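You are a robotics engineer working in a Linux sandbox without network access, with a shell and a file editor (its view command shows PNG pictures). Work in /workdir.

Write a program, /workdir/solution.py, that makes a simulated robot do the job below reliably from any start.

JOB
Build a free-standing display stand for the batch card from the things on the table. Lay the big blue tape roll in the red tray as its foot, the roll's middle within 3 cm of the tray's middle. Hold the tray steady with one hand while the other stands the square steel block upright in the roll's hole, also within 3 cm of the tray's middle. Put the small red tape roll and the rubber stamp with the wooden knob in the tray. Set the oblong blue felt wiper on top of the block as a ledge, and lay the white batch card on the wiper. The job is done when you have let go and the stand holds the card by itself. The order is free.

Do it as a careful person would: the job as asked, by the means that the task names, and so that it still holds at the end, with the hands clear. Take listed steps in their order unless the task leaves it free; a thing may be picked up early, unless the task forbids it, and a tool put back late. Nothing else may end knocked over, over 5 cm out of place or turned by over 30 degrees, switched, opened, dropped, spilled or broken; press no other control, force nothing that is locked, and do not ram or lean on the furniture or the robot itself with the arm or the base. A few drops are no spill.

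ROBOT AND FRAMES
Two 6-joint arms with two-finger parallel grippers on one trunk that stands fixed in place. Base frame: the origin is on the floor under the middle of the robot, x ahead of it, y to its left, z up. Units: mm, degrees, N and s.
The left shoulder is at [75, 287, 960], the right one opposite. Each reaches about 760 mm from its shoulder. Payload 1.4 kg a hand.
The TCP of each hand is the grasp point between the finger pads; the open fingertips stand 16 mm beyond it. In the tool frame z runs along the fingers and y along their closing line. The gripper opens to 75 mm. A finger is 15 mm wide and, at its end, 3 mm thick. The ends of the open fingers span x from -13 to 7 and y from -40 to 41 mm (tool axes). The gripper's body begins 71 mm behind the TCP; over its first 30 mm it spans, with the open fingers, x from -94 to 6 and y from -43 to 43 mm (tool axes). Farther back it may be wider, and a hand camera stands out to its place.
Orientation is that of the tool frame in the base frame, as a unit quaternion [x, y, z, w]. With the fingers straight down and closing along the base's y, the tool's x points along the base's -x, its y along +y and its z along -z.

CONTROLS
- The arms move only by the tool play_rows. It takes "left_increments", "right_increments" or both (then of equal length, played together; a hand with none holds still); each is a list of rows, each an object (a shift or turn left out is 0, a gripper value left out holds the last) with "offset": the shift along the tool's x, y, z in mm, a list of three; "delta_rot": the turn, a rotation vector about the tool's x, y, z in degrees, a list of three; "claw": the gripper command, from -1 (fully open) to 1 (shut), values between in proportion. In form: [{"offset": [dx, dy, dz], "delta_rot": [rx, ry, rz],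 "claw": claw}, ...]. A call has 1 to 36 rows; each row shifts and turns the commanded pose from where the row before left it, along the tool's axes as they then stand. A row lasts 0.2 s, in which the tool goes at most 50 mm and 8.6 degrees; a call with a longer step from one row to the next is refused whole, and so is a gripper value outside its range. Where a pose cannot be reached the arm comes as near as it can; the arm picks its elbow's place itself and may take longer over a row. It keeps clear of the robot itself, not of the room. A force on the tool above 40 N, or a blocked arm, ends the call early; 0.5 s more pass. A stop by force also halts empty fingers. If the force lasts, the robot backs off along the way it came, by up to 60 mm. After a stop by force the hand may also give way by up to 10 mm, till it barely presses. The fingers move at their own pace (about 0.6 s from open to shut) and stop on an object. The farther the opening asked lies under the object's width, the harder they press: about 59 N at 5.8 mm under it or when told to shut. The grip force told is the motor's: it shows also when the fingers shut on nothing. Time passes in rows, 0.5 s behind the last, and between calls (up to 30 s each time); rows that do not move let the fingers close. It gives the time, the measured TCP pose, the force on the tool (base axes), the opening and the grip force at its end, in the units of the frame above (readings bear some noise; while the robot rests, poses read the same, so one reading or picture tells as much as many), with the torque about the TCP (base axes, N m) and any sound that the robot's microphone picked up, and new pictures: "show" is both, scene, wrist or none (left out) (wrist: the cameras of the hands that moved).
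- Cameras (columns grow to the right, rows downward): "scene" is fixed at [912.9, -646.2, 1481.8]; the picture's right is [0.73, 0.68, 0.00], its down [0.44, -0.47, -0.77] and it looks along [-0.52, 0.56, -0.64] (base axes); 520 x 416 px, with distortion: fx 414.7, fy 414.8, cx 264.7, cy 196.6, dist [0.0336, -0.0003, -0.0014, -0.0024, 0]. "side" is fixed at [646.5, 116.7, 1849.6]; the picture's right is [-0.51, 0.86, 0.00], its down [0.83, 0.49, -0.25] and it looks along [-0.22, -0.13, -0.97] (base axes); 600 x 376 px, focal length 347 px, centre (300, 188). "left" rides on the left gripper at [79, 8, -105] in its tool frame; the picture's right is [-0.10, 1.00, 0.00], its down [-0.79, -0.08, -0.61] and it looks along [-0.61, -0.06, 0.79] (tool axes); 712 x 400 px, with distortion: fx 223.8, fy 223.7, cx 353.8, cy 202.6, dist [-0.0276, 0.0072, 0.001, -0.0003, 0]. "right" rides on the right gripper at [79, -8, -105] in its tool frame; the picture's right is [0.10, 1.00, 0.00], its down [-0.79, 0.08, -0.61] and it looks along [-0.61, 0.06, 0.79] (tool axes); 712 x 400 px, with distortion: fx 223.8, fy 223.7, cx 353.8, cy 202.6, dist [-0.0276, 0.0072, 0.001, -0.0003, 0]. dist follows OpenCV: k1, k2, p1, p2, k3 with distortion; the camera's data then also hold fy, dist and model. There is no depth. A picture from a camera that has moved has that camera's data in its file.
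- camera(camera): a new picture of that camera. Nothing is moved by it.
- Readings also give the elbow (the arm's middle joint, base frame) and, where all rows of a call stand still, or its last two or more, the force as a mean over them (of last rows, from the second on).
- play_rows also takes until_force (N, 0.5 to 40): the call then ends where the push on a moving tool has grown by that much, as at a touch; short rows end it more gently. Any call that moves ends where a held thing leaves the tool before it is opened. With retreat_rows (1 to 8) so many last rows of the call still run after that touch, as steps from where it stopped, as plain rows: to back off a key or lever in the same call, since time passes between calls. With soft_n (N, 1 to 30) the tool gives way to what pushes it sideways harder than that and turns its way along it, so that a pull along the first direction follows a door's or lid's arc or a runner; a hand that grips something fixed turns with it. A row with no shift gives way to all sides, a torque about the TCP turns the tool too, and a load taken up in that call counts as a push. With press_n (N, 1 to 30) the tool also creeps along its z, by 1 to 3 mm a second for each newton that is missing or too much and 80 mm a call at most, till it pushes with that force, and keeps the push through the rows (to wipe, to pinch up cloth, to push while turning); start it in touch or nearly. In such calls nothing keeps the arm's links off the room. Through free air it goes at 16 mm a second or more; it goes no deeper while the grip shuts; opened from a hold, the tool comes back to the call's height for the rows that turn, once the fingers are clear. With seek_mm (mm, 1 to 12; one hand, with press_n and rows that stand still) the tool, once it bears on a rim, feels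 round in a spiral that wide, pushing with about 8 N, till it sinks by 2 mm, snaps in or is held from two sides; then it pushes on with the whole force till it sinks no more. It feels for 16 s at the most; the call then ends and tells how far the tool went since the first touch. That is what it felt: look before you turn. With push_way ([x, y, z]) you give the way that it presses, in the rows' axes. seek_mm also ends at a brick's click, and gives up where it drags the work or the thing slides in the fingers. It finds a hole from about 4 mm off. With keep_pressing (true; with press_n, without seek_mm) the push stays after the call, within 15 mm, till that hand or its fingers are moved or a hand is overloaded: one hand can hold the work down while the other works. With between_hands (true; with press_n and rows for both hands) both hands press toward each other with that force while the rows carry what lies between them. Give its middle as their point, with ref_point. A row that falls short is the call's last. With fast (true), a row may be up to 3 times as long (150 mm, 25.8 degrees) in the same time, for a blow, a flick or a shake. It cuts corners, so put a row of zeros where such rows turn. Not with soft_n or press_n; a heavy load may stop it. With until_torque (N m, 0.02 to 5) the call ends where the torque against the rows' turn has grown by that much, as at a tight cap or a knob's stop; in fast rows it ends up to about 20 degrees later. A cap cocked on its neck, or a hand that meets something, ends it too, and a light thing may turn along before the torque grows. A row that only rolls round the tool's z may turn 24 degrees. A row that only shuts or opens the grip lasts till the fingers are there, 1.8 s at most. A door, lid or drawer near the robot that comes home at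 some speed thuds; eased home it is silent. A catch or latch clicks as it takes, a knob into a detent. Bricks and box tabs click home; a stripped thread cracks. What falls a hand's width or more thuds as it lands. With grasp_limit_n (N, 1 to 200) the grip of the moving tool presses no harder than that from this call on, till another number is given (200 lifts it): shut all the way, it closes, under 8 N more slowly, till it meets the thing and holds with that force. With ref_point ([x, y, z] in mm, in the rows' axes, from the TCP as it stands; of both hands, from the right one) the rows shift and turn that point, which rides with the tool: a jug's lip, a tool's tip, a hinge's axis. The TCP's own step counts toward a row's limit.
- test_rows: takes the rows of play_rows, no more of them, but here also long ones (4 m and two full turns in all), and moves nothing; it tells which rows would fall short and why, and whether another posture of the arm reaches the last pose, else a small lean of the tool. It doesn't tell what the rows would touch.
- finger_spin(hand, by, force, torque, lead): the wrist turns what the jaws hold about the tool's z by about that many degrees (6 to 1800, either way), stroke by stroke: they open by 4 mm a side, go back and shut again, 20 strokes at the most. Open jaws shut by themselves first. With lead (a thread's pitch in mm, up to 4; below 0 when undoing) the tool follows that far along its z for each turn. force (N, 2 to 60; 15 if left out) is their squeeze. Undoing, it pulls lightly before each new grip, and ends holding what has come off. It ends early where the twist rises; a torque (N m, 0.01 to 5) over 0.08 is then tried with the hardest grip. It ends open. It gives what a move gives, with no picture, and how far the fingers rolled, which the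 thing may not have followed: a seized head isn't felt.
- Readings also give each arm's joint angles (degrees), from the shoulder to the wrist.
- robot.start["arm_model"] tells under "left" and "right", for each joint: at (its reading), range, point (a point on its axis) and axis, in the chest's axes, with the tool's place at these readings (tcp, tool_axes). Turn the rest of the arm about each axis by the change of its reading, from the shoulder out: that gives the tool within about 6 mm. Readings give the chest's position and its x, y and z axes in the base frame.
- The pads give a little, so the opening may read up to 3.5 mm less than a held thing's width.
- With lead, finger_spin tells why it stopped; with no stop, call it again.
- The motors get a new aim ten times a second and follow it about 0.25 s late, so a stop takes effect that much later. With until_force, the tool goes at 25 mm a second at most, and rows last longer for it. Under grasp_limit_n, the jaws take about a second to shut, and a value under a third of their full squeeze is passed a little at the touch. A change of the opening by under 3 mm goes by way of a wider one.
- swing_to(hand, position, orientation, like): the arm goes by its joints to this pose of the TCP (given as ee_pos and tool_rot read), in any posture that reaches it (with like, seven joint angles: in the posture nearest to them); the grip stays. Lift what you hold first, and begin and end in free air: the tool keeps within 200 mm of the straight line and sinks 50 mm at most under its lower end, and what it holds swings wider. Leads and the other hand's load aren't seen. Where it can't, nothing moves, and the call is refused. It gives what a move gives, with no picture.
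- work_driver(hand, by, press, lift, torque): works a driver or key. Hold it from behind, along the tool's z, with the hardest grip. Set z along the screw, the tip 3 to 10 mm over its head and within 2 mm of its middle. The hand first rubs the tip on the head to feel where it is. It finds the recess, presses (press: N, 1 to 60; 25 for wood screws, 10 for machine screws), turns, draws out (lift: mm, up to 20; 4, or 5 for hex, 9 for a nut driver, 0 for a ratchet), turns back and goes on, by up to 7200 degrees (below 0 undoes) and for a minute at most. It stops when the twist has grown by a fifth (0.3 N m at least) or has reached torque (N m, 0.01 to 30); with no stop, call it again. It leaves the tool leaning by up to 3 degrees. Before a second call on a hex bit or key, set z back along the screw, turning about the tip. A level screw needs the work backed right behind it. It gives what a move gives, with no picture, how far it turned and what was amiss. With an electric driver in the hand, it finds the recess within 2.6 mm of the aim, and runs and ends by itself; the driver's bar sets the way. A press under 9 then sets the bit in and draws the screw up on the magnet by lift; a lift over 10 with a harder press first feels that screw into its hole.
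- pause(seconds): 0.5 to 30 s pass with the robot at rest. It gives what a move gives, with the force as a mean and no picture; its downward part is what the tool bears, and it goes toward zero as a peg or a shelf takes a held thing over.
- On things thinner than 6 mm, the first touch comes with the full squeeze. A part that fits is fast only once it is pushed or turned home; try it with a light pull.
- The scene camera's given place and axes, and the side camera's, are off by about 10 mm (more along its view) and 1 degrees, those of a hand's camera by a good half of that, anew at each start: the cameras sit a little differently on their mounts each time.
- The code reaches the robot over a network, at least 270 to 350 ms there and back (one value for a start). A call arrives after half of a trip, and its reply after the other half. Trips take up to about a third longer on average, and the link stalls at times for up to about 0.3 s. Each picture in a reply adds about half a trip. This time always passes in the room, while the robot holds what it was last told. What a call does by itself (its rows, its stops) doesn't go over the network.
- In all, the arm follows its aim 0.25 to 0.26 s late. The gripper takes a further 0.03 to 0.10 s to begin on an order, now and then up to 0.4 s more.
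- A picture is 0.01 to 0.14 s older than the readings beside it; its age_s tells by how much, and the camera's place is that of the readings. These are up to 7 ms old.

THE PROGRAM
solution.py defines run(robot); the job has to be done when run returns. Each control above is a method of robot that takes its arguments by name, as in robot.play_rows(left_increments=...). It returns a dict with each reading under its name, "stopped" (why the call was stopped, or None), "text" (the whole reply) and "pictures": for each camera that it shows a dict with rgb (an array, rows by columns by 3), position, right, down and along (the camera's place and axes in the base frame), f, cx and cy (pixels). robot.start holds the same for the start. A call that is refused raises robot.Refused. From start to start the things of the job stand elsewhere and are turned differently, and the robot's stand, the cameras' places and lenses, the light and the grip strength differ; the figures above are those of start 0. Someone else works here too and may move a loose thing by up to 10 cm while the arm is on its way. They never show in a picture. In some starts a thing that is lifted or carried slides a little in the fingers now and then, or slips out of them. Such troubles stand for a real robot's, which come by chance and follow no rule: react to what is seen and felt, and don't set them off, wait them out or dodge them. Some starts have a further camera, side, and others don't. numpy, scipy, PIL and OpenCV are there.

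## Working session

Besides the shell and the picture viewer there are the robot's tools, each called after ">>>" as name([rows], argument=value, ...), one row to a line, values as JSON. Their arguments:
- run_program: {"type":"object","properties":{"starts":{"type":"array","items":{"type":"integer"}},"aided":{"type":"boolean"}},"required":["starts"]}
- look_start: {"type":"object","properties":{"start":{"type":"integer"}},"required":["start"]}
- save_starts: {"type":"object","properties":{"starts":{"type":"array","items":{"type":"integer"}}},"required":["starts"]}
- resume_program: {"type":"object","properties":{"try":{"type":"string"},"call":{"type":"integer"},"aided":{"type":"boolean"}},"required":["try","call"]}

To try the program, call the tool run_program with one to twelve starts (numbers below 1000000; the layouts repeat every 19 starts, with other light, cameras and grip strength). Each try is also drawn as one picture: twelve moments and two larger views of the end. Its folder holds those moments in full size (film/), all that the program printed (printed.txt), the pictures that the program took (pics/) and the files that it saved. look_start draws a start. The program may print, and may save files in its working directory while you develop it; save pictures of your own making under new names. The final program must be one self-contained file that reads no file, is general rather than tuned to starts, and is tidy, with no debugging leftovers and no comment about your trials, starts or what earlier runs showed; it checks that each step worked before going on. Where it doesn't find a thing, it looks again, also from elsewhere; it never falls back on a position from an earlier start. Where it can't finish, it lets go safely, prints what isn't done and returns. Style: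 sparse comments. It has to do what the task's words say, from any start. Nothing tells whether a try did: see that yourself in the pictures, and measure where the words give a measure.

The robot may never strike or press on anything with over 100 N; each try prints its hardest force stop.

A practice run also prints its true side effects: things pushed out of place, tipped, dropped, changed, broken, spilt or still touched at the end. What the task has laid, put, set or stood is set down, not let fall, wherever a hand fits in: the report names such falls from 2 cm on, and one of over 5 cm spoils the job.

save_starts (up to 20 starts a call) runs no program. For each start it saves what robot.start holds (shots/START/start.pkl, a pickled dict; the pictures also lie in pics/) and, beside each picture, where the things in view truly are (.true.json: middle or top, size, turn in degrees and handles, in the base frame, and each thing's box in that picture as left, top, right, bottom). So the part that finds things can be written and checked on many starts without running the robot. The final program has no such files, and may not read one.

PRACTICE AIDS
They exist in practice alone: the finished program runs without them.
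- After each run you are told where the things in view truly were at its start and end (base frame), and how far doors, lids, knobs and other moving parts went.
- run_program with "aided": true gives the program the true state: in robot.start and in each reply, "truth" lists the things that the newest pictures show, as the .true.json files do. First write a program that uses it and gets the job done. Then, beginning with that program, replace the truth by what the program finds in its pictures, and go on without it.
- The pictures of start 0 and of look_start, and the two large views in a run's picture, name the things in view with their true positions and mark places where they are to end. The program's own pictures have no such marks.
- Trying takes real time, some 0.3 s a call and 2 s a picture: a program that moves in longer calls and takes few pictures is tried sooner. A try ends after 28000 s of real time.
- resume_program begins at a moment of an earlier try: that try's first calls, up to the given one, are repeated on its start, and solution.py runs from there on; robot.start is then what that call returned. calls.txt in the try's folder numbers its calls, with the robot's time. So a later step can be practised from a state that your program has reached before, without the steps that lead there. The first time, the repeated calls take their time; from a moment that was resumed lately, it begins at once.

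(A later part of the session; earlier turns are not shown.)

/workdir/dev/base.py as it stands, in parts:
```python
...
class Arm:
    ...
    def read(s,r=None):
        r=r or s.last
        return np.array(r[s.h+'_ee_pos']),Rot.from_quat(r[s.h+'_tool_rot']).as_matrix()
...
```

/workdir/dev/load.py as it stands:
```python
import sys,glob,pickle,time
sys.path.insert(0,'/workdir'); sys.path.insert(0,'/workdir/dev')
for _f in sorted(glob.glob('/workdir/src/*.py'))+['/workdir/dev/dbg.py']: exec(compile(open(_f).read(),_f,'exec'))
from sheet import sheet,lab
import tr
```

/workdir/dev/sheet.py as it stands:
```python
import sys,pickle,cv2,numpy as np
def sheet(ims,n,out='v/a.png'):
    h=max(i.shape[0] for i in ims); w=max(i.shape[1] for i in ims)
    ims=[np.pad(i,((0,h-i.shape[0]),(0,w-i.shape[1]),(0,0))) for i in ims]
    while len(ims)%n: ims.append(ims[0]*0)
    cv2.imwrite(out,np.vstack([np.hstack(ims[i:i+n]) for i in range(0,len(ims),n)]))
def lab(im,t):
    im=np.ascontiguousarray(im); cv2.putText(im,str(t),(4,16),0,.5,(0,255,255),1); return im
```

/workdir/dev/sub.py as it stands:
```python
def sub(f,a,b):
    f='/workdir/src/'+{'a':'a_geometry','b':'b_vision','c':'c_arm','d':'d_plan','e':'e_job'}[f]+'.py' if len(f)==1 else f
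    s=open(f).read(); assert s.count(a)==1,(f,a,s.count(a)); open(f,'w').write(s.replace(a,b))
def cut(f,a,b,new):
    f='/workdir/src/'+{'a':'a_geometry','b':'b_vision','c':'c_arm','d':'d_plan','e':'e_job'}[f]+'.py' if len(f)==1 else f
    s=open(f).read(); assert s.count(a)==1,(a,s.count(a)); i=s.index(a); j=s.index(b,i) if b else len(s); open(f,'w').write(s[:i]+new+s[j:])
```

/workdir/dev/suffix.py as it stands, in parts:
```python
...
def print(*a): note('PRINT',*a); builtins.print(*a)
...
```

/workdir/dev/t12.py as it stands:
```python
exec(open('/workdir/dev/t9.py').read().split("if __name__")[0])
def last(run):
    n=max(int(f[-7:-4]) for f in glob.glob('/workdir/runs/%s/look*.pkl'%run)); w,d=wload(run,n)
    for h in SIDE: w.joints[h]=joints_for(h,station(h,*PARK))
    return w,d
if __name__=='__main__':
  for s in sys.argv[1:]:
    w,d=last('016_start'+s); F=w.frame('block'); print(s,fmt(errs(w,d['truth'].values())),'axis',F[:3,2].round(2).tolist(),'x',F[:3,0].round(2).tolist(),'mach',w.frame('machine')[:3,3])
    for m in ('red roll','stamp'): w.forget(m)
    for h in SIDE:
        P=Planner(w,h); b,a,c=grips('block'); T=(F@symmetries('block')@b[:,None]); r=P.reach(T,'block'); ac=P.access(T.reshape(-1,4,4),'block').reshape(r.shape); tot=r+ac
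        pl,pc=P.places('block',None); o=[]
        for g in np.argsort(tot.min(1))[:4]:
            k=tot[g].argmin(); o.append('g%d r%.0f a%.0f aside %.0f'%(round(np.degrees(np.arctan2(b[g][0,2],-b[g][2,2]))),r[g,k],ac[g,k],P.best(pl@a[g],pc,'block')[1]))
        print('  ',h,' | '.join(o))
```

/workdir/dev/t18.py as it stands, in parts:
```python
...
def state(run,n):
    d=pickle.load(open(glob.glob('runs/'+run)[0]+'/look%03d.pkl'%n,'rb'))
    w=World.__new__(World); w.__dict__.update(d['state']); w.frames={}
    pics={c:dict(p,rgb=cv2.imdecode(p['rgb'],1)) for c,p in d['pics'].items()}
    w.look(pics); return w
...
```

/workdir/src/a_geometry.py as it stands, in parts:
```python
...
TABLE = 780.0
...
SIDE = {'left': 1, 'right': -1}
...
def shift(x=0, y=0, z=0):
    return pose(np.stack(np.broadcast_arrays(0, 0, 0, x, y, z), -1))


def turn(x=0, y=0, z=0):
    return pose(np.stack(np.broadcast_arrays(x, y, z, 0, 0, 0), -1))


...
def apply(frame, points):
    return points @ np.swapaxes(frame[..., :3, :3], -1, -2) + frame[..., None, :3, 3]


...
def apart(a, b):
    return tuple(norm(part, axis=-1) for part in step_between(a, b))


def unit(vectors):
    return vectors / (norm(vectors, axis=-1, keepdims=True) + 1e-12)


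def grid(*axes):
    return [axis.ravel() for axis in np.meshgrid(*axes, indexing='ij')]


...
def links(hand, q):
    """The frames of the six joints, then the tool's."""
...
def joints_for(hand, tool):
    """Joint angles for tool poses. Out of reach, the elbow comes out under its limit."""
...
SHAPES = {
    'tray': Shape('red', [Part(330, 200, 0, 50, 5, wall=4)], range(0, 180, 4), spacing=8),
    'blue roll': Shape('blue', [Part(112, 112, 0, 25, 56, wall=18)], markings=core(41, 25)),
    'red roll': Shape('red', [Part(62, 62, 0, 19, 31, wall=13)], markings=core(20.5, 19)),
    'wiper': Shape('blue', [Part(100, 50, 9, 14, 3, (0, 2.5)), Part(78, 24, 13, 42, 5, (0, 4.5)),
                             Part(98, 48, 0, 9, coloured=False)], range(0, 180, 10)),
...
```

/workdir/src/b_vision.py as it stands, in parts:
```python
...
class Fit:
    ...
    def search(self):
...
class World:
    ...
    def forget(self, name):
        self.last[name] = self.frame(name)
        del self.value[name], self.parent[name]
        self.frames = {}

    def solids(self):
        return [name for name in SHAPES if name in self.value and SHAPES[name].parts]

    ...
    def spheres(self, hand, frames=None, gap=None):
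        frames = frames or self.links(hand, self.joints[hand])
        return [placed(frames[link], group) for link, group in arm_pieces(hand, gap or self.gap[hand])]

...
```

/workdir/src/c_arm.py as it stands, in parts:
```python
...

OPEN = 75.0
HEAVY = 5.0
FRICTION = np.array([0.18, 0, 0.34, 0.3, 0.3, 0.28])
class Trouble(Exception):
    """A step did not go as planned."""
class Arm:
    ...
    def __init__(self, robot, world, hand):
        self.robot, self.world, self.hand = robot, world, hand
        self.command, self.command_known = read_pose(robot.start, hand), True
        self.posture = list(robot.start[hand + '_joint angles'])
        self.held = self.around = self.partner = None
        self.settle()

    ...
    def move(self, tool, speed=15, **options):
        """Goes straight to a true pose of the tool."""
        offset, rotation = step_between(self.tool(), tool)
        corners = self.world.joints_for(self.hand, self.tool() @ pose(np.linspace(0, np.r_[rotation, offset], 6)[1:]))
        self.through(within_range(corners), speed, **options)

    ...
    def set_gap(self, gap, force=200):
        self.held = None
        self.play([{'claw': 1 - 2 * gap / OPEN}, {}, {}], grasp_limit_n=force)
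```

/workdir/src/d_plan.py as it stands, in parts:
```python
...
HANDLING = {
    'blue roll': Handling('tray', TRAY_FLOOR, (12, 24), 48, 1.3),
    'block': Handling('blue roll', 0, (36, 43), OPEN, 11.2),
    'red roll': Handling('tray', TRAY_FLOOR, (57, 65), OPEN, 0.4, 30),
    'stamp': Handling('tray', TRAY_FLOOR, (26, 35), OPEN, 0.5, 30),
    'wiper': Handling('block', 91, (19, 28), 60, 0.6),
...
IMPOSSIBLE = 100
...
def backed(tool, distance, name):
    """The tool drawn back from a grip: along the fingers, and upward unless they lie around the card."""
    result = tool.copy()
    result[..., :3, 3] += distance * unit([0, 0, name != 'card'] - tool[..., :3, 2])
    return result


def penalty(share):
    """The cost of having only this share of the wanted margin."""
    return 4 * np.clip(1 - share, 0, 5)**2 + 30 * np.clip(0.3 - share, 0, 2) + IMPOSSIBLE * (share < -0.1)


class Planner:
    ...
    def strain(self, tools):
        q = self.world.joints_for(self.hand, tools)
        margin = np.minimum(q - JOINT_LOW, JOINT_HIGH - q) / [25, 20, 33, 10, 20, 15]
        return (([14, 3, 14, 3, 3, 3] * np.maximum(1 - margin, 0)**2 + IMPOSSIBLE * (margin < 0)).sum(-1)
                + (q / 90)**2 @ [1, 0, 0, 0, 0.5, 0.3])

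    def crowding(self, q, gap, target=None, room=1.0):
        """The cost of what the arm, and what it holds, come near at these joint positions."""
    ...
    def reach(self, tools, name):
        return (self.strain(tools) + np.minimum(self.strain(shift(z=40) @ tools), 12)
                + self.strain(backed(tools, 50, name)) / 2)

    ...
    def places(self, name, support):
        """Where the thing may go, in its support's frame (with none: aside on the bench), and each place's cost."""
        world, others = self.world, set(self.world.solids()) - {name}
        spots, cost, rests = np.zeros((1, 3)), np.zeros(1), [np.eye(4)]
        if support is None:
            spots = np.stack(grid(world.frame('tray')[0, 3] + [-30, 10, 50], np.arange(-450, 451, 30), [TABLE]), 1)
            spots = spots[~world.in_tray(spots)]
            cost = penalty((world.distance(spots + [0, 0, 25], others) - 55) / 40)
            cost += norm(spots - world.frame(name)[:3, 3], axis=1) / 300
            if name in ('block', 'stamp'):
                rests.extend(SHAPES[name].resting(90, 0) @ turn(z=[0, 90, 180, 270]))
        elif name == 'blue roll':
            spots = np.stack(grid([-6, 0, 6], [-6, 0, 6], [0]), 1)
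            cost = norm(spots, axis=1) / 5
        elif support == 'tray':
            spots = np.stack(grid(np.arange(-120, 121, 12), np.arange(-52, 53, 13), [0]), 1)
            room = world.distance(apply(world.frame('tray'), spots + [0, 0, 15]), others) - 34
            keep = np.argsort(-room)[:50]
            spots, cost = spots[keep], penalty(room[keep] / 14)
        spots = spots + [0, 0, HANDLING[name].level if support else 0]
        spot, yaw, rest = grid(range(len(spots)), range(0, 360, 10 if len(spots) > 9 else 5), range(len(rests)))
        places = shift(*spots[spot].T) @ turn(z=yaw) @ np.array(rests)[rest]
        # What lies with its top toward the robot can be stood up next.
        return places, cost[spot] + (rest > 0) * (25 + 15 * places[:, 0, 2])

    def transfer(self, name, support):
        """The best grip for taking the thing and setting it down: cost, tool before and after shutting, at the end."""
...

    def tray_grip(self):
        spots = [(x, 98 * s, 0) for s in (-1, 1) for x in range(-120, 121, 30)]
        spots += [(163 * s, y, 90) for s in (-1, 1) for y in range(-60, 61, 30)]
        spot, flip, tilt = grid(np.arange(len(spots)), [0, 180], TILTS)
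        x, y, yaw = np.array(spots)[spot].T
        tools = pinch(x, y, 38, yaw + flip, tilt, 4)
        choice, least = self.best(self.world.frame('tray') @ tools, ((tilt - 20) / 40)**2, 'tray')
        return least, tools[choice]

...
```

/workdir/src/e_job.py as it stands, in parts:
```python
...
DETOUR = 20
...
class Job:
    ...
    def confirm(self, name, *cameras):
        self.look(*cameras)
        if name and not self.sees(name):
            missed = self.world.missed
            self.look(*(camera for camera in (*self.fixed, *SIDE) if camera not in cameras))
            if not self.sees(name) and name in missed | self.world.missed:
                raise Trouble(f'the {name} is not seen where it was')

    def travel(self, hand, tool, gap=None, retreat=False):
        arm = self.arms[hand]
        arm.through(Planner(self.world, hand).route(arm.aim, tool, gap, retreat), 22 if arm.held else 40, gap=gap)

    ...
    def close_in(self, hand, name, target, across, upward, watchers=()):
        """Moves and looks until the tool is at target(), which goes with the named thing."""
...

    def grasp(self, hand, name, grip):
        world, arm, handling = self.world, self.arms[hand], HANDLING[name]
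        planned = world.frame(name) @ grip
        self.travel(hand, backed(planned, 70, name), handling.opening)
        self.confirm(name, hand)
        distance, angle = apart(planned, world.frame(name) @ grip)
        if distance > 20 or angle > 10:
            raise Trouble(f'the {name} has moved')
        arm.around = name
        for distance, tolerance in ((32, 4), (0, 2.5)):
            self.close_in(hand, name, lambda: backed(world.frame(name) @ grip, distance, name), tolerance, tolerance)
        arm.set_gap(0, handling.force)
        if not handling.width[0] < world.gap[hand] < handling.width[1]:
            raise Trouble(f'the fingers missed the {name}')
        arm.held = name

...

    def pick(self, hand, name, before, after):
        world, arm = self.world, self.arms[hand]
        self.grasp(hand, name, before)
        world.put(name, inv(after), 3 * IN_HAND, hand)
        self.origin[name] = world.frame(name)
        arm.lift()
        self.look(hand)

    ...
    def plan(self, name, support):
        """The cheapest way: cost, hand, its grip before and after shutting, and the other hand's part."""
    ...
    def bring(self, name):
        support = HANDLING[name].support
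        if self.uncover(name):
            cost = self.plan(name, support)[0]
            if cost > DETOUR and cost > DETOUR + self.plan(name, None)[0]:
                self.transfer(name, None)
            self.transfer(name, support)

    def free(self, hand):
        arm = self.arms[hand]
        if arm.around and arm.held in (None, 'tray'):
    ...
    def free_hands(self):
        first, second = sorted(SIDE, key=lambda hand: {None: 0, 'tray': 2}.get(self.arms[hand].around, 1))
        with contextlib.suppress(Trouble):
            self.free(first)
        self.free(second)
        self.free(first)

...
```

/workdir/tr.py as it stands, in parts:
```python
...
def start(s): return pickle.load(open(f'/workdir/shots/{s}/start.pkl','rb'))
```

```bash
cd /workdir && python - <<'E'
import re,glob
for f in sorted(glob.glob('runs/*/log.txt')):
    L=open(f).read()
    for m in re.finditer(r'PRINT Trouble: the ([a-z ]+?) (is not seen|has moved)',L):
        n=m.group(1); g=lambda t:re.findall(r'FIND %s [^\[]*\[\(\S+ \[(\d+), (-?\d+)'%n,t); a=g(L[:m.start()]); b=g(L[m.end():])
        if a and b and 'PRINT DROP '+n not in L[:m.start()]: print(f.split('/')[1][9:],n,a[-1],[int(q)-int(p) for p,q in zip(a[-1],b[0])],end=' | ')
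E
echo; cat runs/*/printed.txt | grep -v "^#\|^ " | sed 's/row [0-9]*/row N/' | sort | uniq -c | sort -rn | head -30 | cut -c1-150
```

```text
4 red roll ('526', '408') [-69, 67] | 30 stamp ('443', '-432') [-14, 363] | 31 block ('466', '-26') [8, 4] | 34 blue roll ('522', '-296') [-18, 49] | 45 blue roll ('558', '-343') [-133, 196] | 49 stamp ('438', '-432') [-19, 374] | 54 stamp ('540', '-472') [-51, 596] | 55 red roll ('662', '319') [-92, -25] | 66 red roll ('692', '388') [-49, -59] | 78 stamp ('537', '-372') [-72, 324] | 80 blue roll ('531', '-341') [-2, -93] | 87 stamp ('450', '-432') [-26, 369] | 91 red roll ('468', '439') [62, 45] | 105 blue roll ('534', '-391') [33, 70] | 106 red roll ('603', '409') [2, 60] | 106 stamp ('444', '-429') [-24, 372] | 114 blue roll ('589', '-234') [-52, -30] | 121 blue roll ('570', '-344') [-57, -52] | 124 red roll ('659', '297') [15, -83] | 146 wiper ('456', '-209') [46, -87] | 149 red roll ('664', '383') [60, -47] | 3152 blue roll ('612', '-319') [47, 36] | 
     99 The stand holds the card.
     42 Trouble: let fall on purpose
     18 Trouble: the right hand does not get to its place
     13 There is no way to take the block.
      9 Trouble: the block is not seen where it was
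      8 Trouble: the red roll is not seen where it was
      7 Trouble: the stamp is not seen where it was
      7 Trouble: the blue roll is not seen where it was
      7 Trouble: not in place: blue roll, block, wiper, card
      7 Trouble: not in place: block, wiper, card
      6 Trouble: the left hand does not get to its place
      6 Trouble: stopped in row N (right hand): the force on the tool passed its limit at 40 N (the readings are from after the stop); the commanded p
      6 Trouble: stopped (left hand): the held thing left the tool; the commanded pose is now the measured one
      6 Trouble: not in place: wiper, card
      5 Trouble: the right hand has no free way
      5 Trouble: the blue roll has moved
      5 Trouble: the block has moved
      5 Trouble: not in place: stamp
      5 Traceback (most recent call last):
      5 Not done: block, red roll, stamp, wiper, card
      4 Trouble: there is no way to take the block
      4 There is no way to take the wiper.
      3 Trouble: the block has left the fingers
      3 Trouble: stopped in row N (right hand): the held thing left the tool; the commanded pose is now the measured one
      3 Trouble: stopped in row N (left hand): the held thing left the tool; the commanded pose is now the measured one
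      3 Trouble: not in place: red roll
      3 Trouble: not found: block
      3 There is no way to take the stamp.
      3 There is no way to take the red roll.
      3 Not done: wiper, card
```

```bash
cd /workdir && python - <<'E'
import re,glob
n=0
for f in sorted(glob.glob('runs/*/log.txt')):
    L=open(f).read().split('\n'); n+=any('>> set_down' in l and 'card' in l for l in L); last=-99
    for i,l in enumerate(L):
        if l.startswith('PRINT') and ('left the tool' in l or 'left the fingers' in l) and i-last>15:
            last=i; j=max(k for k in range(i) if L[k].startswith('>> pick'))
            mv=[x for x in L[j:i] if x.startswith('#')]
            g=[x for x in mv if float(x.split()[-1])>8]
            P=lambda x:re.search(r't([\d.]+).*pos (\[.*?\])',x).groups()
            print(f.split('/')[1],L[j][8:],'grip',P(g[0]),g[0].split()[-2:],'lost',P(mv[-2]),P(mv[-1]))
print(n)
E
```

```text
012_start5 ['left', 'block'] grip ('287.3', '[566 206 919]') ['gap', '74.7'] lost ('310.0', '[582 218 940]') ('311.7', '[ 620  186 1015]')
014_start20 ['left', 'block'] grip ('139.6', '[649 349 855]') ['39.8', '60.0'] lost ('146.1', '[652 349 881]') ('148.3', '[686 355 993]')
015_start45 ['left', 'block'] grip ('132.5', '[476  20 853]') ['40.1', '60.2'] lost ('143.2', '[495   8 984]') ('144.4', '[ 503   -4 1004]')
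017_start84 ['left', 'block'] grip ('139.4', '[621 184 861]') ['40.3', '55.8'] lost ('152.7', '[605  94 937]') ('153.8', '[ 631   72 1002]')
018_start102 ['right', 'blue roll'] grip ('73.6', '[ 536 -394  801]') ['17.6', '60.2'] lost ('75.0', '[ 538 -395  801]') ('78.1', '[ 540 -395  840]')
019_start120 ['left', 'block'] grip ('130.5', '[501  44 855]') ['40.1', '60.0'] lost ('140.1', '[504  42 895]') ('141.7', '[ 529   26 1008]')
020_start127 ['left', 'block'] grip ('140.4', '[609 234 842]') ['39.8', '51.7'] lost ('146.7', '[652 230 962]') ('147.8', '[654 229 967]')
020_start127 ['left', 'block'] grip ('463.3', '[597 180 842]') ['40.0', '51.7'] lost ('469.6', '[601 180 876]') ('470.8', '[637 172 968]')
020_start129 ['left', 'block'] grip ('245.5', '[496 178 798]') ['40.0', '51.2'] lost ('258.3', '[502 173 911]') ('259.4', '[507 168 916]')
022_start146 ['right', 'wiper'] grip ('390.9', '[ 500 -300  815]') ['23.2', '51.7'] lost ('394.9', '[ 499 -300  849]') ('399.4', '[ 550 -195  899]')
92
```

```bash
cd /workdir && for r in 012_start5 014_start20 015_start45 017_start84 019_start120 020_start12[3-9] 020_start130 019_start11? 019_start12[12]; do for d in runs/$r; do echo "$d: $(grep PRINT $d/log.txt | sed 's/PRINT //; s/Trouble: //; s/; the commanded.*//; s/let fall on purpose//' | uniq | tr '\n' '|' | cut -c1-330)"; done; done; cat dev/t13.py
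```

```text
runs/012_start5: the left hand does not get to its place|the block has left the fingers|stopped in row 1 (left hand): the held thing left the tool|The stand holds the card.|
runs/014_start20: stopped (left hand): the held thing left the tool|DROP stamp [ 580. -353.  832.]||stopped in row 5 (right hand): the force on the tool passed its limit at 40 N (the readings are from after the stop)|the right hand does not get to its place|Not done: stamp, wiper, card|
runs/015_start45: stopped (left hand): the held thing left the tool|the blue roll is not seen where it was|The stand holds the card.|
runs/017_start84: stopped (left hand): the held thing left the tool|The stand holds the card.|
runs/019_start120: the block has left the fingers|DROP wiper [ 375. -357.  837.]||The stand holds the card.|
runs/020_start123: DROP wiper [ 510. -248.  887.]||There is no way to take the wiper.|not in place: wiper, card|There is no way to take the wiper.|not in place: wiper, card|There is no way to take the wiper.|not in place: wiper, card|There is no way to take the wiper.|not in place: wiper, card|Not done: wiper, card|
runs/020_start124: DROP block [524. 110. 871.]||the red roll is not seen where it was|There is no way to take the red roll.|not in place: red roll|There is no way to take the red roll.|not in place: red roll|There is no way to take the red roll.|not in place: red roll|Not done: red roll|
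runs/020_start125: DROP stamp [ 457. -229.  856.]||not found: stamp|not in place: stamp|Not done: stamp|
runs/020_start126: DROP wiper [ 556. -244.  877.]||The stand holds the card.|
runs/020_start127: stopped (left hand): the held thing left the tool|DROP block [627. 184. 844.]||stopped (left hand): the held thing left the tool|The stand holds the card.|
runs/020_start128: DROP block [653. 233. 870.]||The stand holds the card.|
runs/020_start129: DROP block [580. 146. 835.]||stopped (left hand): the held thing left the tool|The stand holds the card.|
runs/020_start130: DROP block [666. 273. 867.]||not found: block|the left hand does not get to its place|The stand holds the card.|
runs/019_start111: DROP wiper [594. -30. 878.]||not found: wiper|not in place: wiper, card|Not done: wiper, card|
runs/019_start112: DROP stamp [ 565. -489.  821.]||The stand holds the card.|
runs/019_start113: the blue roll has moved|DROP stamp [ 645. -184.  865.]||There is no way to take the stamp.|not in place: stamp|There is no way to take the stamp.|not in place: stamp|There is no way to take the stamp.|not in place: stamp|Not done: stamp|
runs/019_start114: the blue roll is not seen where it was|DROP stamp [ 469. -456.  814.]||The stand holds the card.|
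runs/019_start115: DROP wiper [ 510. -233.  850.]||The stand holds the card.|
runs/019_start116: DROP stamp [ 532. -375.  818.]||The stand holds the card.|
runs/019_start117: DROP stamp [ 525. -520.  818.]||The stand holds the card.|
runs/019_start118: DROP stamp [ 537. -139.  850.]||The stand holds the card.|
runs/019_start119: DROP wiper [ 483. -281.  861.]||The stand holds the card.|
runs/019_start121: the blue roll is not seen where it was|DROP card [412. 197. 829.]||The stand holds the card.|
runs/019_start122: DROP red roll [561. 414. 816.]||The stand holds the card.|
exec(open('/workdir/dev/t12.py').read().split("if __name__=='__main__':\n  for")[0])
def fake(J,m,sup):
    t=time.time(); w=J.world; c,h,b,a,p=J.plan(m,sup)
    if c>=IMPOSSIBLE: print('   no way',m,sup); return False
    w.put(m,inv(a),np.zeros(6),h); F=w.frame(sup)@Planner(w,h).place(m,sup); w.lay(m,F,1); J.dropped.discard(m)
    print('  ',m,sup,h,'%.1f'%c,F[:3,3].round(),F[:3,2].round(1),'%.0fs'%(time.time()-t)); return True
Job.transfer=fake
for s in sys.argv[1:]:
    w,d=last(s); print(s)
    for m in ('red roll','stamp'): w.forget(m)
    J=Job.__new__(Job); J.world=w; J.dropped={'block'}
    for m in STEPS[:2]:
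        if not J.in_place(m): J.bring(m)
```

```bash
cd /workdir && cat dev/drop.py; cat dev/t16.py; grep -h "FIND wiper" runs/020_start123/log.txt runs/019_start111/log.txt | cut -c1-170; grep -n "^  L" runs/020_start123/log.txt | tail -14 | cut -c1-150;  grep -n "^  L" runs/019_start111/log.txt | tail -14 | cut -c1-60
```

```text
# ---- development only: open the hand on the way, to practise the recovery
_DROPS=['block']*6+['stamp']*3+['wiper','wiper','blue roll','blue roll','red roll']
class _Dropper:
    def __init__(s,r):
        s.r=r; s.start=dict(r.start,pictures={c:p for c,p in r.start['pictures'].items() if c!='side'}); s.Refused=r.Refused
        s.rng=np.random.default_rng(int(abs(sum(r.start['pictures']['scene']['position']))*10)+_SEED)
        s.thing=s.rng.choice(_DROPS); s.share=s.rng.uniform(0.15,0.55); s.tip=True; s.done=False; s.armed=False
        note('DROP planned',s.thing,s.share)
    def __getattr__(s,k): return getattr(s.r,k)
_follow=Arm.follow; _travel=Job.travel
def _tr(J,hand,tool,gap=None,**k):
    D=J.robot.r; D.armed=not D.done and J.arms[hand].held==D.thing
    return _travel(J,hand,tool,gap,**k)
def _fo(a,path,**kw):
    D=a.robot.r
    if not D.armed: return _follow(a,path,**kw)
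    D.armed=False; D.done=True
    _follow(a,path[:max(1,int(len(path)*D.share))],**kw)
    if D.tip:
        az=D.rng.uniform(0,360,12); T=np.array([nudged(a.tool(),[38*np.cos(z*DEG),38*np.sin(z*DEG),0,0,0,0]) for z in az])
        P=Planner(a.world,a.hand); c=P.strain(T)+P.crowding(a.world.joints_for(a.hand,T),40); a.move(T[np.argmin(np.maximum(c,8))])
    print('DROP',a.held,a.world.frame(a.held)[:3,3].round())
    a.robot.play_rows(**{a.hand+'_increments':[{'claw':-1},{},{},{}]})
    a.check(dict(a.robot.play_rows(**{a.hand+'_increments':[{'claw':1},{},{}]}),stopped='let fall on purpose'))
Arm.follow=_fo; Job.travel=_tr
_run=run
def run(robot): _run(_Dropper(robot))
# t16.py RUN n(thing's survey's last look) thing : find + fake recovery
exec(open('/workdir/dev/ub.py').read().split('def work')[0])
exec('def fake'+open('/workdir/dev/t13.py').read().split('def fake')[1].split('for s in')[0])
d='/workdir/runs/'+sys.argv[1]; n=int(sys.argv[2]); m=sys.argv[3]; views=[]
for k in range(n-6,n+1):
    w,p=wl(d,k); w.look(p); views+=w.views
_j=World.judge; V=[]
def j(w,*a):
    r=_j(w,*a); V.append(r); return r
World.judge=j; t=time.time(); w.find(m,views)
print('%.0fs'%(time.time()-t),[(round(float(v),2),apply(f,np.array([[0,0,SHAPES[m].height/2]]))[0].round().tolist(),round(np.degrees(np.arccos(f[2,2])))) for v,f in sorted(V,key=lambda r:-r[0])[:6]])
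if m in w.value:
    J=Job.__new__(Job); J.world=w; J.dropped={m}; J.bring(m)
FIND wiper new [(0.35, [427, -321, 780], 0), (0.35, [423, -325, 780], 0), (0.35, [423, -326, 780], 0), (0.35, [421, -328, 780], 0)] 0.5s
FIND wiper was 1.73 [] 0.1s
FIND wiper new [(1.33, [557, -374, 809], 110), (0.77, [557, -373, 810], 109), (0.56, [556, -375, 799], 91), (0.47, [556, -376, 799], 92)] 31.7s
FIND wiper was 1.44 [] 0.1s
FIND wiper was 1.40 [] 0.1s
FIND wiper was 1.39 [] 0.0s
FIND wiper new [(0.42, [495, -289, 780], 0), (0.42, [495, -289, 780], 0), (0.42, [495, -289, 780], 0), (0.41, [495, -290, 780], 0)] 0.5s
FIND wiper was 2.41 [] 0.1s
FIND wiper new [(-0.04, [560, 95, 784], 0), (-0.04, [554, 85, 784], 0), (-0.05, [560, 95, 784], 0), (-0.06, [559, 55, 784], 0)] 33.4s
FIND wiper new [(-0.05, [560, 95, 784], 0), (-0.06, [554, 85, 784], 0), (-0.06, [560, 55, 784], 0), (-0.09, [559, 55, 784], 0)] 40.0s
FIND wiper new [(0.01, [566, 53, 781], 3), (-0.04, [574, 69, 809], 90), (-0.05, [560, 55, 784], 0), (-0.05, [566, 53, 781], 3)] 28.9s
FIND wiper new [(-0.05, [574, 69, 809], 90), (-0.06, [554, 85, 784], 0), (-0.07, [559, 55, 784], 0), (-0.08, [560, 95, 784], 0)] 37.1s
FIND wiper new [(-0.06, [560, 95, 784], 0), (-0.06, [545, 41, 809], 90), (-0.07, [560, 55, 784], 0), (-0.08, [564, 50, 784], 0)] 30.7s
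FIND wiper new [(-0.06, [559, 55, 784], 0), (-0.06, [560, 95, 784], 0), (-0.06, [559, 55, 784], 0), (-0.07, [560, 95, 784], 0)] 39.8s
FIND wiper new [(-0.01, [554, 85, 784], 0), (-0.02, [555, 85, 784], 0), (-0.03, [555, 85, 784], 0), (-0.04, [560, 55, 784], 0)] 29.6s
FIND wiper new [(-0.03, [554, 85, 784], 0), (-0.05, [560, 95, 784], 0), (-0.07, [559, 55, 784], 0), (-0.08, [560, 55, 784], 0)] 31.8s
407:  L66 le:left  0.75/569/0 le:tray 0.90/413/0 le:blue  0.91/254/0 le:red r 0.93/52/0 le:card 0.99/330/0 le:block 0.76/147/0
411:  L67 ri:right 0.79/582/0 ri:tray 0.78/417/0 ri:blue  0.75/238/0 ri:wiper 0.84/203/0 ri:stamp 0.89/143/0 ri:machi 0.83/43/0 ri:card 0.97/217/2 ri:
414:  L68 ri:right 0.74/581/0 ri:tray 0.85/636/1 ri:blue  0.92/286/0 ri:red r 1.00/80/0 ri:wiper 0.59/205/1 ri:stamp 0.74/208/0 ri:block 0.67/149/0
417:  L69 ri:right 0.80/581/0 ri:tray 0.72/493/0 ri:blue  0.78/261/0 ri:red r 0.58/79/0 ri:wiper 0.39/118/1! ri:stamp 0.86/153/0 ri:machi 0.75/31/0 ri
420:  L70 sc:tray 1.00/357/0 sc:blue  0.85/185/0 sc:red r 0.72/46/0 sc:wiper 0.98/93/0 sc:stamp 0.93/93/0 sc:machi 0.89/24/0 sc:card 0.96/155/0 sc:blo
442:  L71 sc:tray 1.00/357/0 sc:blue  0.80/185/0 sc:red r 0.68/46/0 sc:wiper 0.96/94/0 sc:stamp 0.90/93/0 sc:machi 0.94/24/0 sc:card 0.96/155/0 sc:blo
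452:  L72 le:left  0.80/569/0 le:tray 0.94/332/0 le:red r 0.59/46/0 le:wiper 0.94/127/0 le:stamp 0.91/95/0 le:machi 0.68/22/0 le:card 0.90/278/0
455:  L73 le:left  0.79/569/0 le:tray 0.91/512/0 le:blue  0.90/224/0 le:red r 0.88/65/0 le:stamp 0.94/172/0 le:machi 0.87/39/2 le:card 1.00/320/0 le:b
458:  L74 le:left  0.79/569/0 le:tray 0.85/369/0 le:blue  0.89/202/0 le:red r 0.86/41/0 le:card 1.00/281/0 le:block 0.74/151/0
462:  L75 ri:right 0.79/581/0 ri:tray 0.69/298/0 ri:blue  0.65/207/1 ri:wiper 0.84/170/0 ri:stamp 0.93/118/0 ri:machi 0.85/36/0 ri:card 0.95/185/3 ri:
465:  L76 ri:right 0.82/581/0 ri:tray 0.90/481/0 ri:blue  0.89/238/0 ri:red r 0.74/68/0 ri:wiper 0.57/168/1 ri:stamp 0.83/167/0 ri:block 0.63/135/0
468:  L77 ri:right 0.82/581/0 ri:tray 0.84/450/1 ri:blue  0.57/228/0 ri:red r 0.38/69/0! ri:stamp 0.79/124/0 ri:machi 0.87/28/0 ri:block 0.58/137/0
471:  L78 sc:tray 1.00/357/0 sc:blue  0.85/185/0 sc:red r 0.63/46/0 sc:wiper 0.98/96/0 sc:stamp 0.90/93/0 sc:machi 0.89/24/0 sc:card 0.96/155/0 sc:blo
493:  L79 sc:tray 1.00/357/0 sc:blue  0.83/185/0 sc:red r 0.76/46/0 sc:wiper 0.96/94/0 sc:stamp 0.90/93/0 sc:machi 0.88/24/0 sc:card 0.96/155/0 sc:blo
421:  L75 sc:tray 0.98/393/0 sc:blue  0.64/178/0 sc:red r 0.
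434:  L76 le:left  0.83/600/0 le:tray 0.79/421/0 le:blue  0.
439:  L77 ri:right 0.88/575/0 ri:tray 0.82/471/0 ri:blue  0.
447:  L78 sc:tray 0.98/393/0 sc:blue  0.64/178/0 sc:red r 0.
457:  L79 le:left  0.87/600/0 le:tray 0.94/432/0 le:blue  0.
460:  L80 le:left  0.86/600/0 le:tray 0.77/543/0 le:blue  0.
463:  L81 le:left  0.79/600/0 le:tray 0.84/439/0 le:blue  0.
467:  L82 ri:right 0.81/574/0 ri:tray 0.81/360/0 ri:red r 1.
470:  L83 ri:right 0.79/574/0 ri:tray 0.89/451/1 ri:blue  0.
473:  L84 ri:right 0.90/575/0 ri:tray 0.86/350/0 ri:blue  0.
476:  L85 sc:tray 0.98/393/0 sc:blue  0.65/178/0 sc:red r 0.
489:  L86 le:left  0.88/600/0 le:tray 0.84/406/0 le:blue  0.
494:  L87 ri:right 0.87/575/0 ri:tray 0.90/494/0 ri:blue  0.
502:  L88 sc:tray 0.98/393/0 sc:blue  0.64/178/0 sc:red r 0.
```

```bash
cd /workdir && python - <<'E'
import sys; sys.path.insert(0,'dev')
from sheet import *
import cv2
fs=['020_start123/L067_right','020_start123/L070_scene','019_start111/L079_left','019_start111/L085_scene']
sheet([lab(cv2.imread('runs/%s.jpg'%f),f) for f in fs],2)
E
grep -n "^#\|There is no" runs/020_start123/log.txt | grep -B1 "There is" | cut -c1-60 | head -3;  grep -n "^#\|There is no" runs/020_start124/log.txt | grep -B1 "There is" | cut -c1-60 | head -3; tail -32 dev/suffix.py
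```

```text
317:#167 t348.2 right 7 pos [ 273 -393 1006] q [-23  -8 105 
335:PRINT There is no way to take the wiper.
--
338:#186 t389.2 right 10 pos [ 254 -404 1013] q [-28 -16 110
356:PRINT There is no way to take the red roll.
--
    _Q.clear(); _N[0]+=1
    st={k:copy.deepcopy(v) for k,v in w.__dict__.items() if k not in('views',)}
    pickle.dump(dict(state=st,pics={c:dict(p,rgb=cv2.imencode('.png',p['rgb'])[1]) for c,p in pics.items()},truth=dict(_T)),open('look%03d.pkl'%_N[0],'wb'))
    _look(w,pics); note('  L%d'%_N[0],' '.join(_Q))
    if _T: note('     err',fmt(errs(w,_T.values())))
    for v in w.views: cv2.imwrite('L%03d_%s.jpg'%(_N[0],v.camera),overlay(w,v))
def _j(w,*a):
    r=_judge(w,*a); _V.append(r); return r
def _f(w,m,*a,**k):
    t=time.process_time(); _V.clear(); known=m in w.value; r=_find(w,m,*a,**k)
    note('FIND',m,'was %.2f'%_V[0][0] if known else 'new',[(round(float(s),2),f[:3,3].round().astype(int).tolist(),round(np.degrees(np.arccos(min(f[2,2],1))))) for s,f in sorted(_V[known:],key=lambda r:-r[0])[:4]],'%.1fs'%(time.process_time()-t)); return r
World.observe=_o; World.look=_l; World.find=_f; World.judge=_j
def _wrap(cls,k,show=None):
    g=getattr(cls,k)
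    def f(s,*a,**kw):
        t=time.process_time()
        if not show: note('>>',k,[x for x in a if isinstance(x,(str,int,float))])
        r=g(s,*a,**kw)
        if show: note('  ..',k,show(s,a,r),'%.1fs'%(time.process_time()-t))
        return r
    setattr(cls,k,f)
for _k in [k for k,v in vars(Job).items() if callable(v) and k not in('__init__','look','travel','sees','rests','close_in','in_place','holds','unfinished','confirm','park','plan','uncover','bring','lies_on')]: _wrap(Job,_k)
_wrap(Job,'close_in',lambda s,a,r:np.r_[step_between(a[2](),s.world.frame(a[0]))])
_wrap(Planner,'best',lambda s,a,r:(s.hand,a[2],round(float(r[1]),1),'tilt %.0f'%np.degrees(np.arccos(-a[0][r[0]][2,2])),s.world.joints_for(s.hand,a[0][r[0]]).round().astype(int).tolist()))
def run(robot):
    global _J
    _J=Job(_Rob(robot))
    try: _J.run()
    except Exception: note(traceback.format_exc()); raise
    finally:
        pickle.dump(_REC,open('rec.pkl','wb')); note('END cpu',time.process_time())
        for h in SIDE: note(h,'offsets',_J.world.value[h+' offsets'],'give',_J.world.value[h+' give'].round(2).tolist())
```

View /workdir/v/a.png

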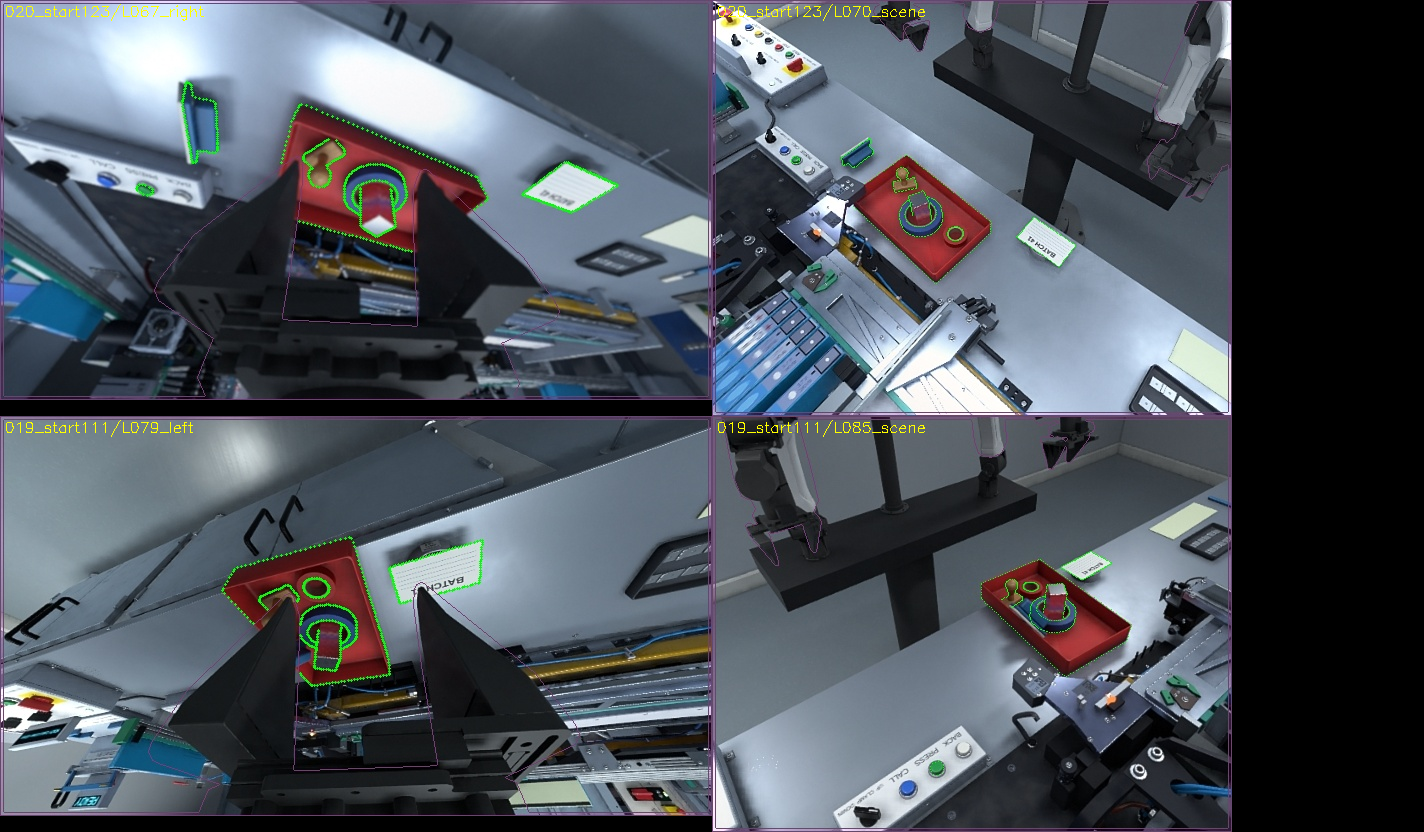

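```bash
cd /workdir && python - <<'E'
exec(open('dev/sub.py').read())
sub('c','OPEN = 75.0\n','OPEN, SHUT = 75.0, 1.0\n')
sub('c','self.held = self.around = self.partner = None','self.held = self.around = self.opening = self.partner = None')
sub('d','''            spots = np.stack(grid(world.frame('tray')[0, 3] + [-30, 10, 50], np.arange(-450, 451, 30), [TABLE]), 1)
''','''            front = min(world.frame(other)[0, 3] for other in others & {'tray', 'tub'})
            spots = np.stack(grid(front + [0, 50, 100], np.arange(-450, 451, 30), [TABLE]), 1)
''')
sub('d','''            cost += norm(spots - world.frame(name)[:3, 3], axis=1) / 300
''','''            cost += norm(spots - world.frame(name)[:3, 3], axis=1) / 300 + norm(spots[:, :2], axis=1) / 60
''')
sub('d','''    def tray_grip(self):''','''    def push(self, name):
        """How shut fingers tip a thing off its side, or draw a roll nearer by its hole: cost, tool and stroke."""
        world, frame, shape = self.world, self.world.frame(name), SHAPES[name]
        heading, dip, roll = grid(np.arange(-80, 81, 10), [22, 27, 33, 42, 55, 70], [-90, 0, 90])
        corners = apply(frame, shape.corners)
        start = np.r_[apply(frame, np.array([[0, 0, shape.height / 2]]))[0, :2], corners[:, 2].max() - 7]
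        ways, lead = turn(z=heading + 180)[:, :3, 0], shape.parts[0].half[0] - shape.parts[0].wall - 24
        if abs(frame[2, 2]) < 0.6:
            ways, lead = 0 * ways - unit(frame[:3, 2] * [1, 1, 0]), -14
        tools = shift(*(start + lead * ways).T) @ turn(z=heading) @ turn(y=90 + dip) @ turn(z=roll) @ shift(z=-16)
        strokes = shift(*75 * ways.T)
        stages = world.joints_for(self.hand, np.array([tools, backed(tools, 40, name), strokes @ tools]))
        fingers = np.concatenate(world.spheres(self.hand, world.links(self.hand, stages[0]), SHUT)[:2], -2)
        room = world.distance(apply(strokes, corners), set(world.solids()) - {name}).min(-1)
        cost = (self.reach(tools, name) + self.strain(strokes @ tools) + self.crowding(stages, SHUT, name).sum(0)
                + penalty((world.distance(fingers[..., :3], [name]) - fingers[..., 3]).min(-1) / 3) + penalty(room / 50))
        best = cost.argmin()
        return cost[best], inv(frame) @ tools[best], strokes[best]

    def tray_grip(self):''')
cut('e','    def grasp(self, hand, name, grip):','    def pick(','''    def approach(self, hand, name, grip, opening):
        world, arm = self.world, self.arms[hand]
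        planned = world.frame(name) @ grip
        self.travel(hand, backed(planned, 70, name), opening)
        self.confirm(name, hand)
        distance, angle = apart(planned, world.frame(name) @ grip)
        if distance > 20 or angle > 10:
            raise Trouble(f'the {name} has moved')
        arm.around, arm.opening = name, opening
        for distance, tolerance in ((32, 4), (0, 2.5)):
            self.close_in(hand, name, lambda: backed(world.frame(name) @ grip, distance, name), tolerance, tolerance)

    def grasp(self, hand, name, grip):
        arm, handling = self.arms[hand], HANDLING[name]
        self.approach(hand, name, grip, handling.opening)
        arm.set_gap(0, handling.force)
        if not handling.width[0] < self.world.gap[hand] < handling.width[1]:
            raise Trouble(f'the fingers missed the {name}')
        arm.held = name

    def let_go(self, hand):
        arm = self.arms[hand]
        arm.set_gap(arm.opening)
        arm.move(backed(arm.tool(), 65, arm.around), 12)
        arm.around = None

    def nudge(self, name):
        """Pushes a thing that cannot be gripped as it lies."""
        self.free_hands()
        plans = {hand: Planner(self.world, hand).push(name) for hand in SIDE}
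        hand = min(plans, key=lambda hand: plans[hand][0])
        cost, tool, stroke = plans[hand]
        if cost < IMPOSSIBLE:
            self.approach(hand, name, tool, SHUT)
            self.arms[hand].move(stroke @ self.arms[hand].tool(), 7, touching=True)
            self.let_go(hand)
            self.world.forget(name)
            raise Trouble(f'the {name} had to be pushed')

''')
sub('e','''            cost = self.plan(name, support)[0]
            if cost > DETOUR and cost > DETOUR + self.plan(name, None)[0]:
                self.transfer(name, None)
            self.transfer(name, support)
''','''            cost = self.plan(name, support)[0]
            if cost > DETOUR and cost > DETOUR + self.plan(name, None)[0]:
                self.transfer(name, None)
            elif cost >= IMPOSSIBLE and name in ('blue roll', 'red roll', 'wiper'):
                self.nudge(name)
            self.transfer(name, support)
''')
E
cat > dev/t22.py <<'E'
__name__='x'
exec(open('/workdir/dev/t18.py').read())
for run,n,m in (('020_start123',70,'wiper'),('020_start124',int(sys.argv[1]),'red roll')):
    w=state(run,n); print(w.frame(m).round(2))
    for h in SIDE:
        c,T,S=Planner(w,h).push(m); T=w.frame(m)@T; print(h,round(c,1),(T@shift(z=16))[:3,3].round(),T[:3,2].round(2),S[:3,3].round(),w.joints_for(h,T).round())
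E
grep "^  L.* sc:" runs/020_start124/log.txt | tail -3 | cut -c1-150; export OMP_NUM_THREADS=1 OPENBLAS_NUM_THREADS=1; python dev/t22.py $(ls runs/020_start124/look*.pkl | wc -l)
```

```text
  L87 sc:tray 0.99/470/0 sc:blue  0.95/169/0 sc:stamp 0.83/93/0 sc:machi 1.00/33/0 sc:card 0.98/189/0 le:left  0.81/543/0 le:tray 0.98/287/0 le:blue  
  L94 sc:tray 0.99/470/0 sc:blue  0.95/169/1 sc:stamp 0.82/93/0 sc:machi 1.00/33/0 sc:card 0.98/189/1
  L95 sc:tray 0.99/470/0 sc:blue  0.95/169/0 sc:stamp 0.86/93/0 sc:machi 1.00/33/0 sc:card 0.98/189/0 le:left  0.83/542/0 le:tray 0.98/290/0 le:blue  
[[  -1.     0.     0.   556.9]
 [   0.     0.4    0.9 -374.5]
 [   0.     0.9   -0.4  808.3]
 [   0.     0.     0.     1. ]]
left 319.7 [ 558. -341.  824.] [ 0.2 -0.7 -0.7] [ -2. -75.   0.] [-49.  84.  13.  38. -15.  16.]
right 0.0 [ 558. -341.  824.] [ 0.3 -0.1 -0.9] [ -2. -75.   0.] [-4. 50. 66. 45. -1.  4.]
[[  1.    0.    0.  673.4]
 [  0.    1.    0.  212. ]
 [  0.    0.    1.  780. ]
 [  0.    0.    0.    1. ]]
left 189.4 [677. 207. 792.] [ 0.6 -0.7 -0.4] [-48.  57.   0.] [  7.  71.  66. -11. -50. -58.]
right 199.2 [679. 215. 792.] [ 0.7  0.4 -0.5] [-65. -38.   0.] [ 48.  92.  14.  12. -15. -77.]
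```

```bash
cd /workdir && cat >> dev/t22.py <<'E'
import inspect,textwrap
src=textwrap.dedent(open('src/d_plan.py').read().split('    def push')[1].split('        best = cost.argmin()')[0].split('\n',2)[2])
self=Planner(w,'left'); name=m; exec(src)
parts=np.c_[heading,dip,roll,self.reach(tools,name),self.strain(strokes@tools),self.crowding(stages,SHUT,name).T,(world.distance(fingers[..., :3], [name]) - fingers[..., 3]).min(-1),room,(world.distance(fingers[..., :3], ['machine']) - fingers[..., 3]).min(-1)]
np.set_printoptions(linewidth=200); print(w.frame('machine')[:3,3]); print(parts[np.argsort(cost)[:6]].round()); print(parts[(abs(heading)<15)&(dip<40)&(roll!=0)].round())
E
export OMP_NUM_THREADS=1 OPENBLAS_NUM_THREADS=1; python dev/t22.py 95 | tail -26
```

```text
right 199.2 [679. 215. 792.] [ 0.7  0.4 -0.5] [-65. -38.   0.] [ 48.  92.  14.  12. -15. -77.]
[ 663.6 -493.7  780. ]
[[-50.  22. -90.   1.   0.   1.  15.   1.  -4.  37.   9.]
 [  0.  22. -90.   1.   0.   1.  15.   2.  -4.  39.  10.]
 [-30.  22. -90.   1.   0.   2.  15.   1.  -4.  37.   7.]
 [-10.  22. -90.   1.   0.   1.  15.   2.  -4.  38.   9.]
 [-20.  22. -90.   1.   0.   1.  16.   3.  -4.  37.   9.]
 [ 10.  22.  90.   1.   0.   3.  15.   2.  -4.  38.   6.]]
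[[-10.  22. -90.   1.   0.   1.  15.   2.  -4.  38.   9.]
 [-10.  22.  90.   1.   0.   1.  15. 129.  -4.  38.  10.]
 [-10.  27. -90.   1.   0.   2. 123.   0.  -2.  38.   4.]
 [-10.  27.  90.   1.   0.   1. 123.   2.  -2.  38.   5.]
 [-10.  33. -90.   1.   0. 120. 132.   0.  -1.  38.  -2.]
 [-10.  33.  90.   1.   0.  16. 132.   0.  -1.  38.  -1.]
 [  0.  22. -90.   1.   0.   1.  15.   2.  -4.  39.  10.]
 [  0.  22.  90.   1.   0.   1.  15. 126.  -4.  39.  10.]
 [  0.  27. -90.   1.   0.   1. 123.   0.  -2.  39.   6.]
 [  0.  27.  90.   1.   0.   1. 123.   1.  -2.  39.   6.]
 [  0.  33. -90.   1.   0.  14. 132.   0.  -1.  39.  -0.]
 [  0.  33.  90.   1.   0.  14. 132.   0.  -1.  39.  -0.]
 [ 10.  22. -90.   1.   0.   3.  15. 123.  -4.  38.  10.]
 [ 10.  22.  90.   1.   0.   3.  15.   2.  -4.  38.   6.]
 [ 10.  27. -90.   1.   0.   2. 123.   1.  -2.  38.   5.]
 [ 10.  27.  90.   1.   0.  10. 123.   0.  -2.  38.   1.]
 [ 10.  33. -90.   1.   0.  16. 132.   0.  -1.  38.  -1.]
 [ 10.  33.  90.   1.   0. 131. 136.   0.  -1.  38.  -4.]]
```

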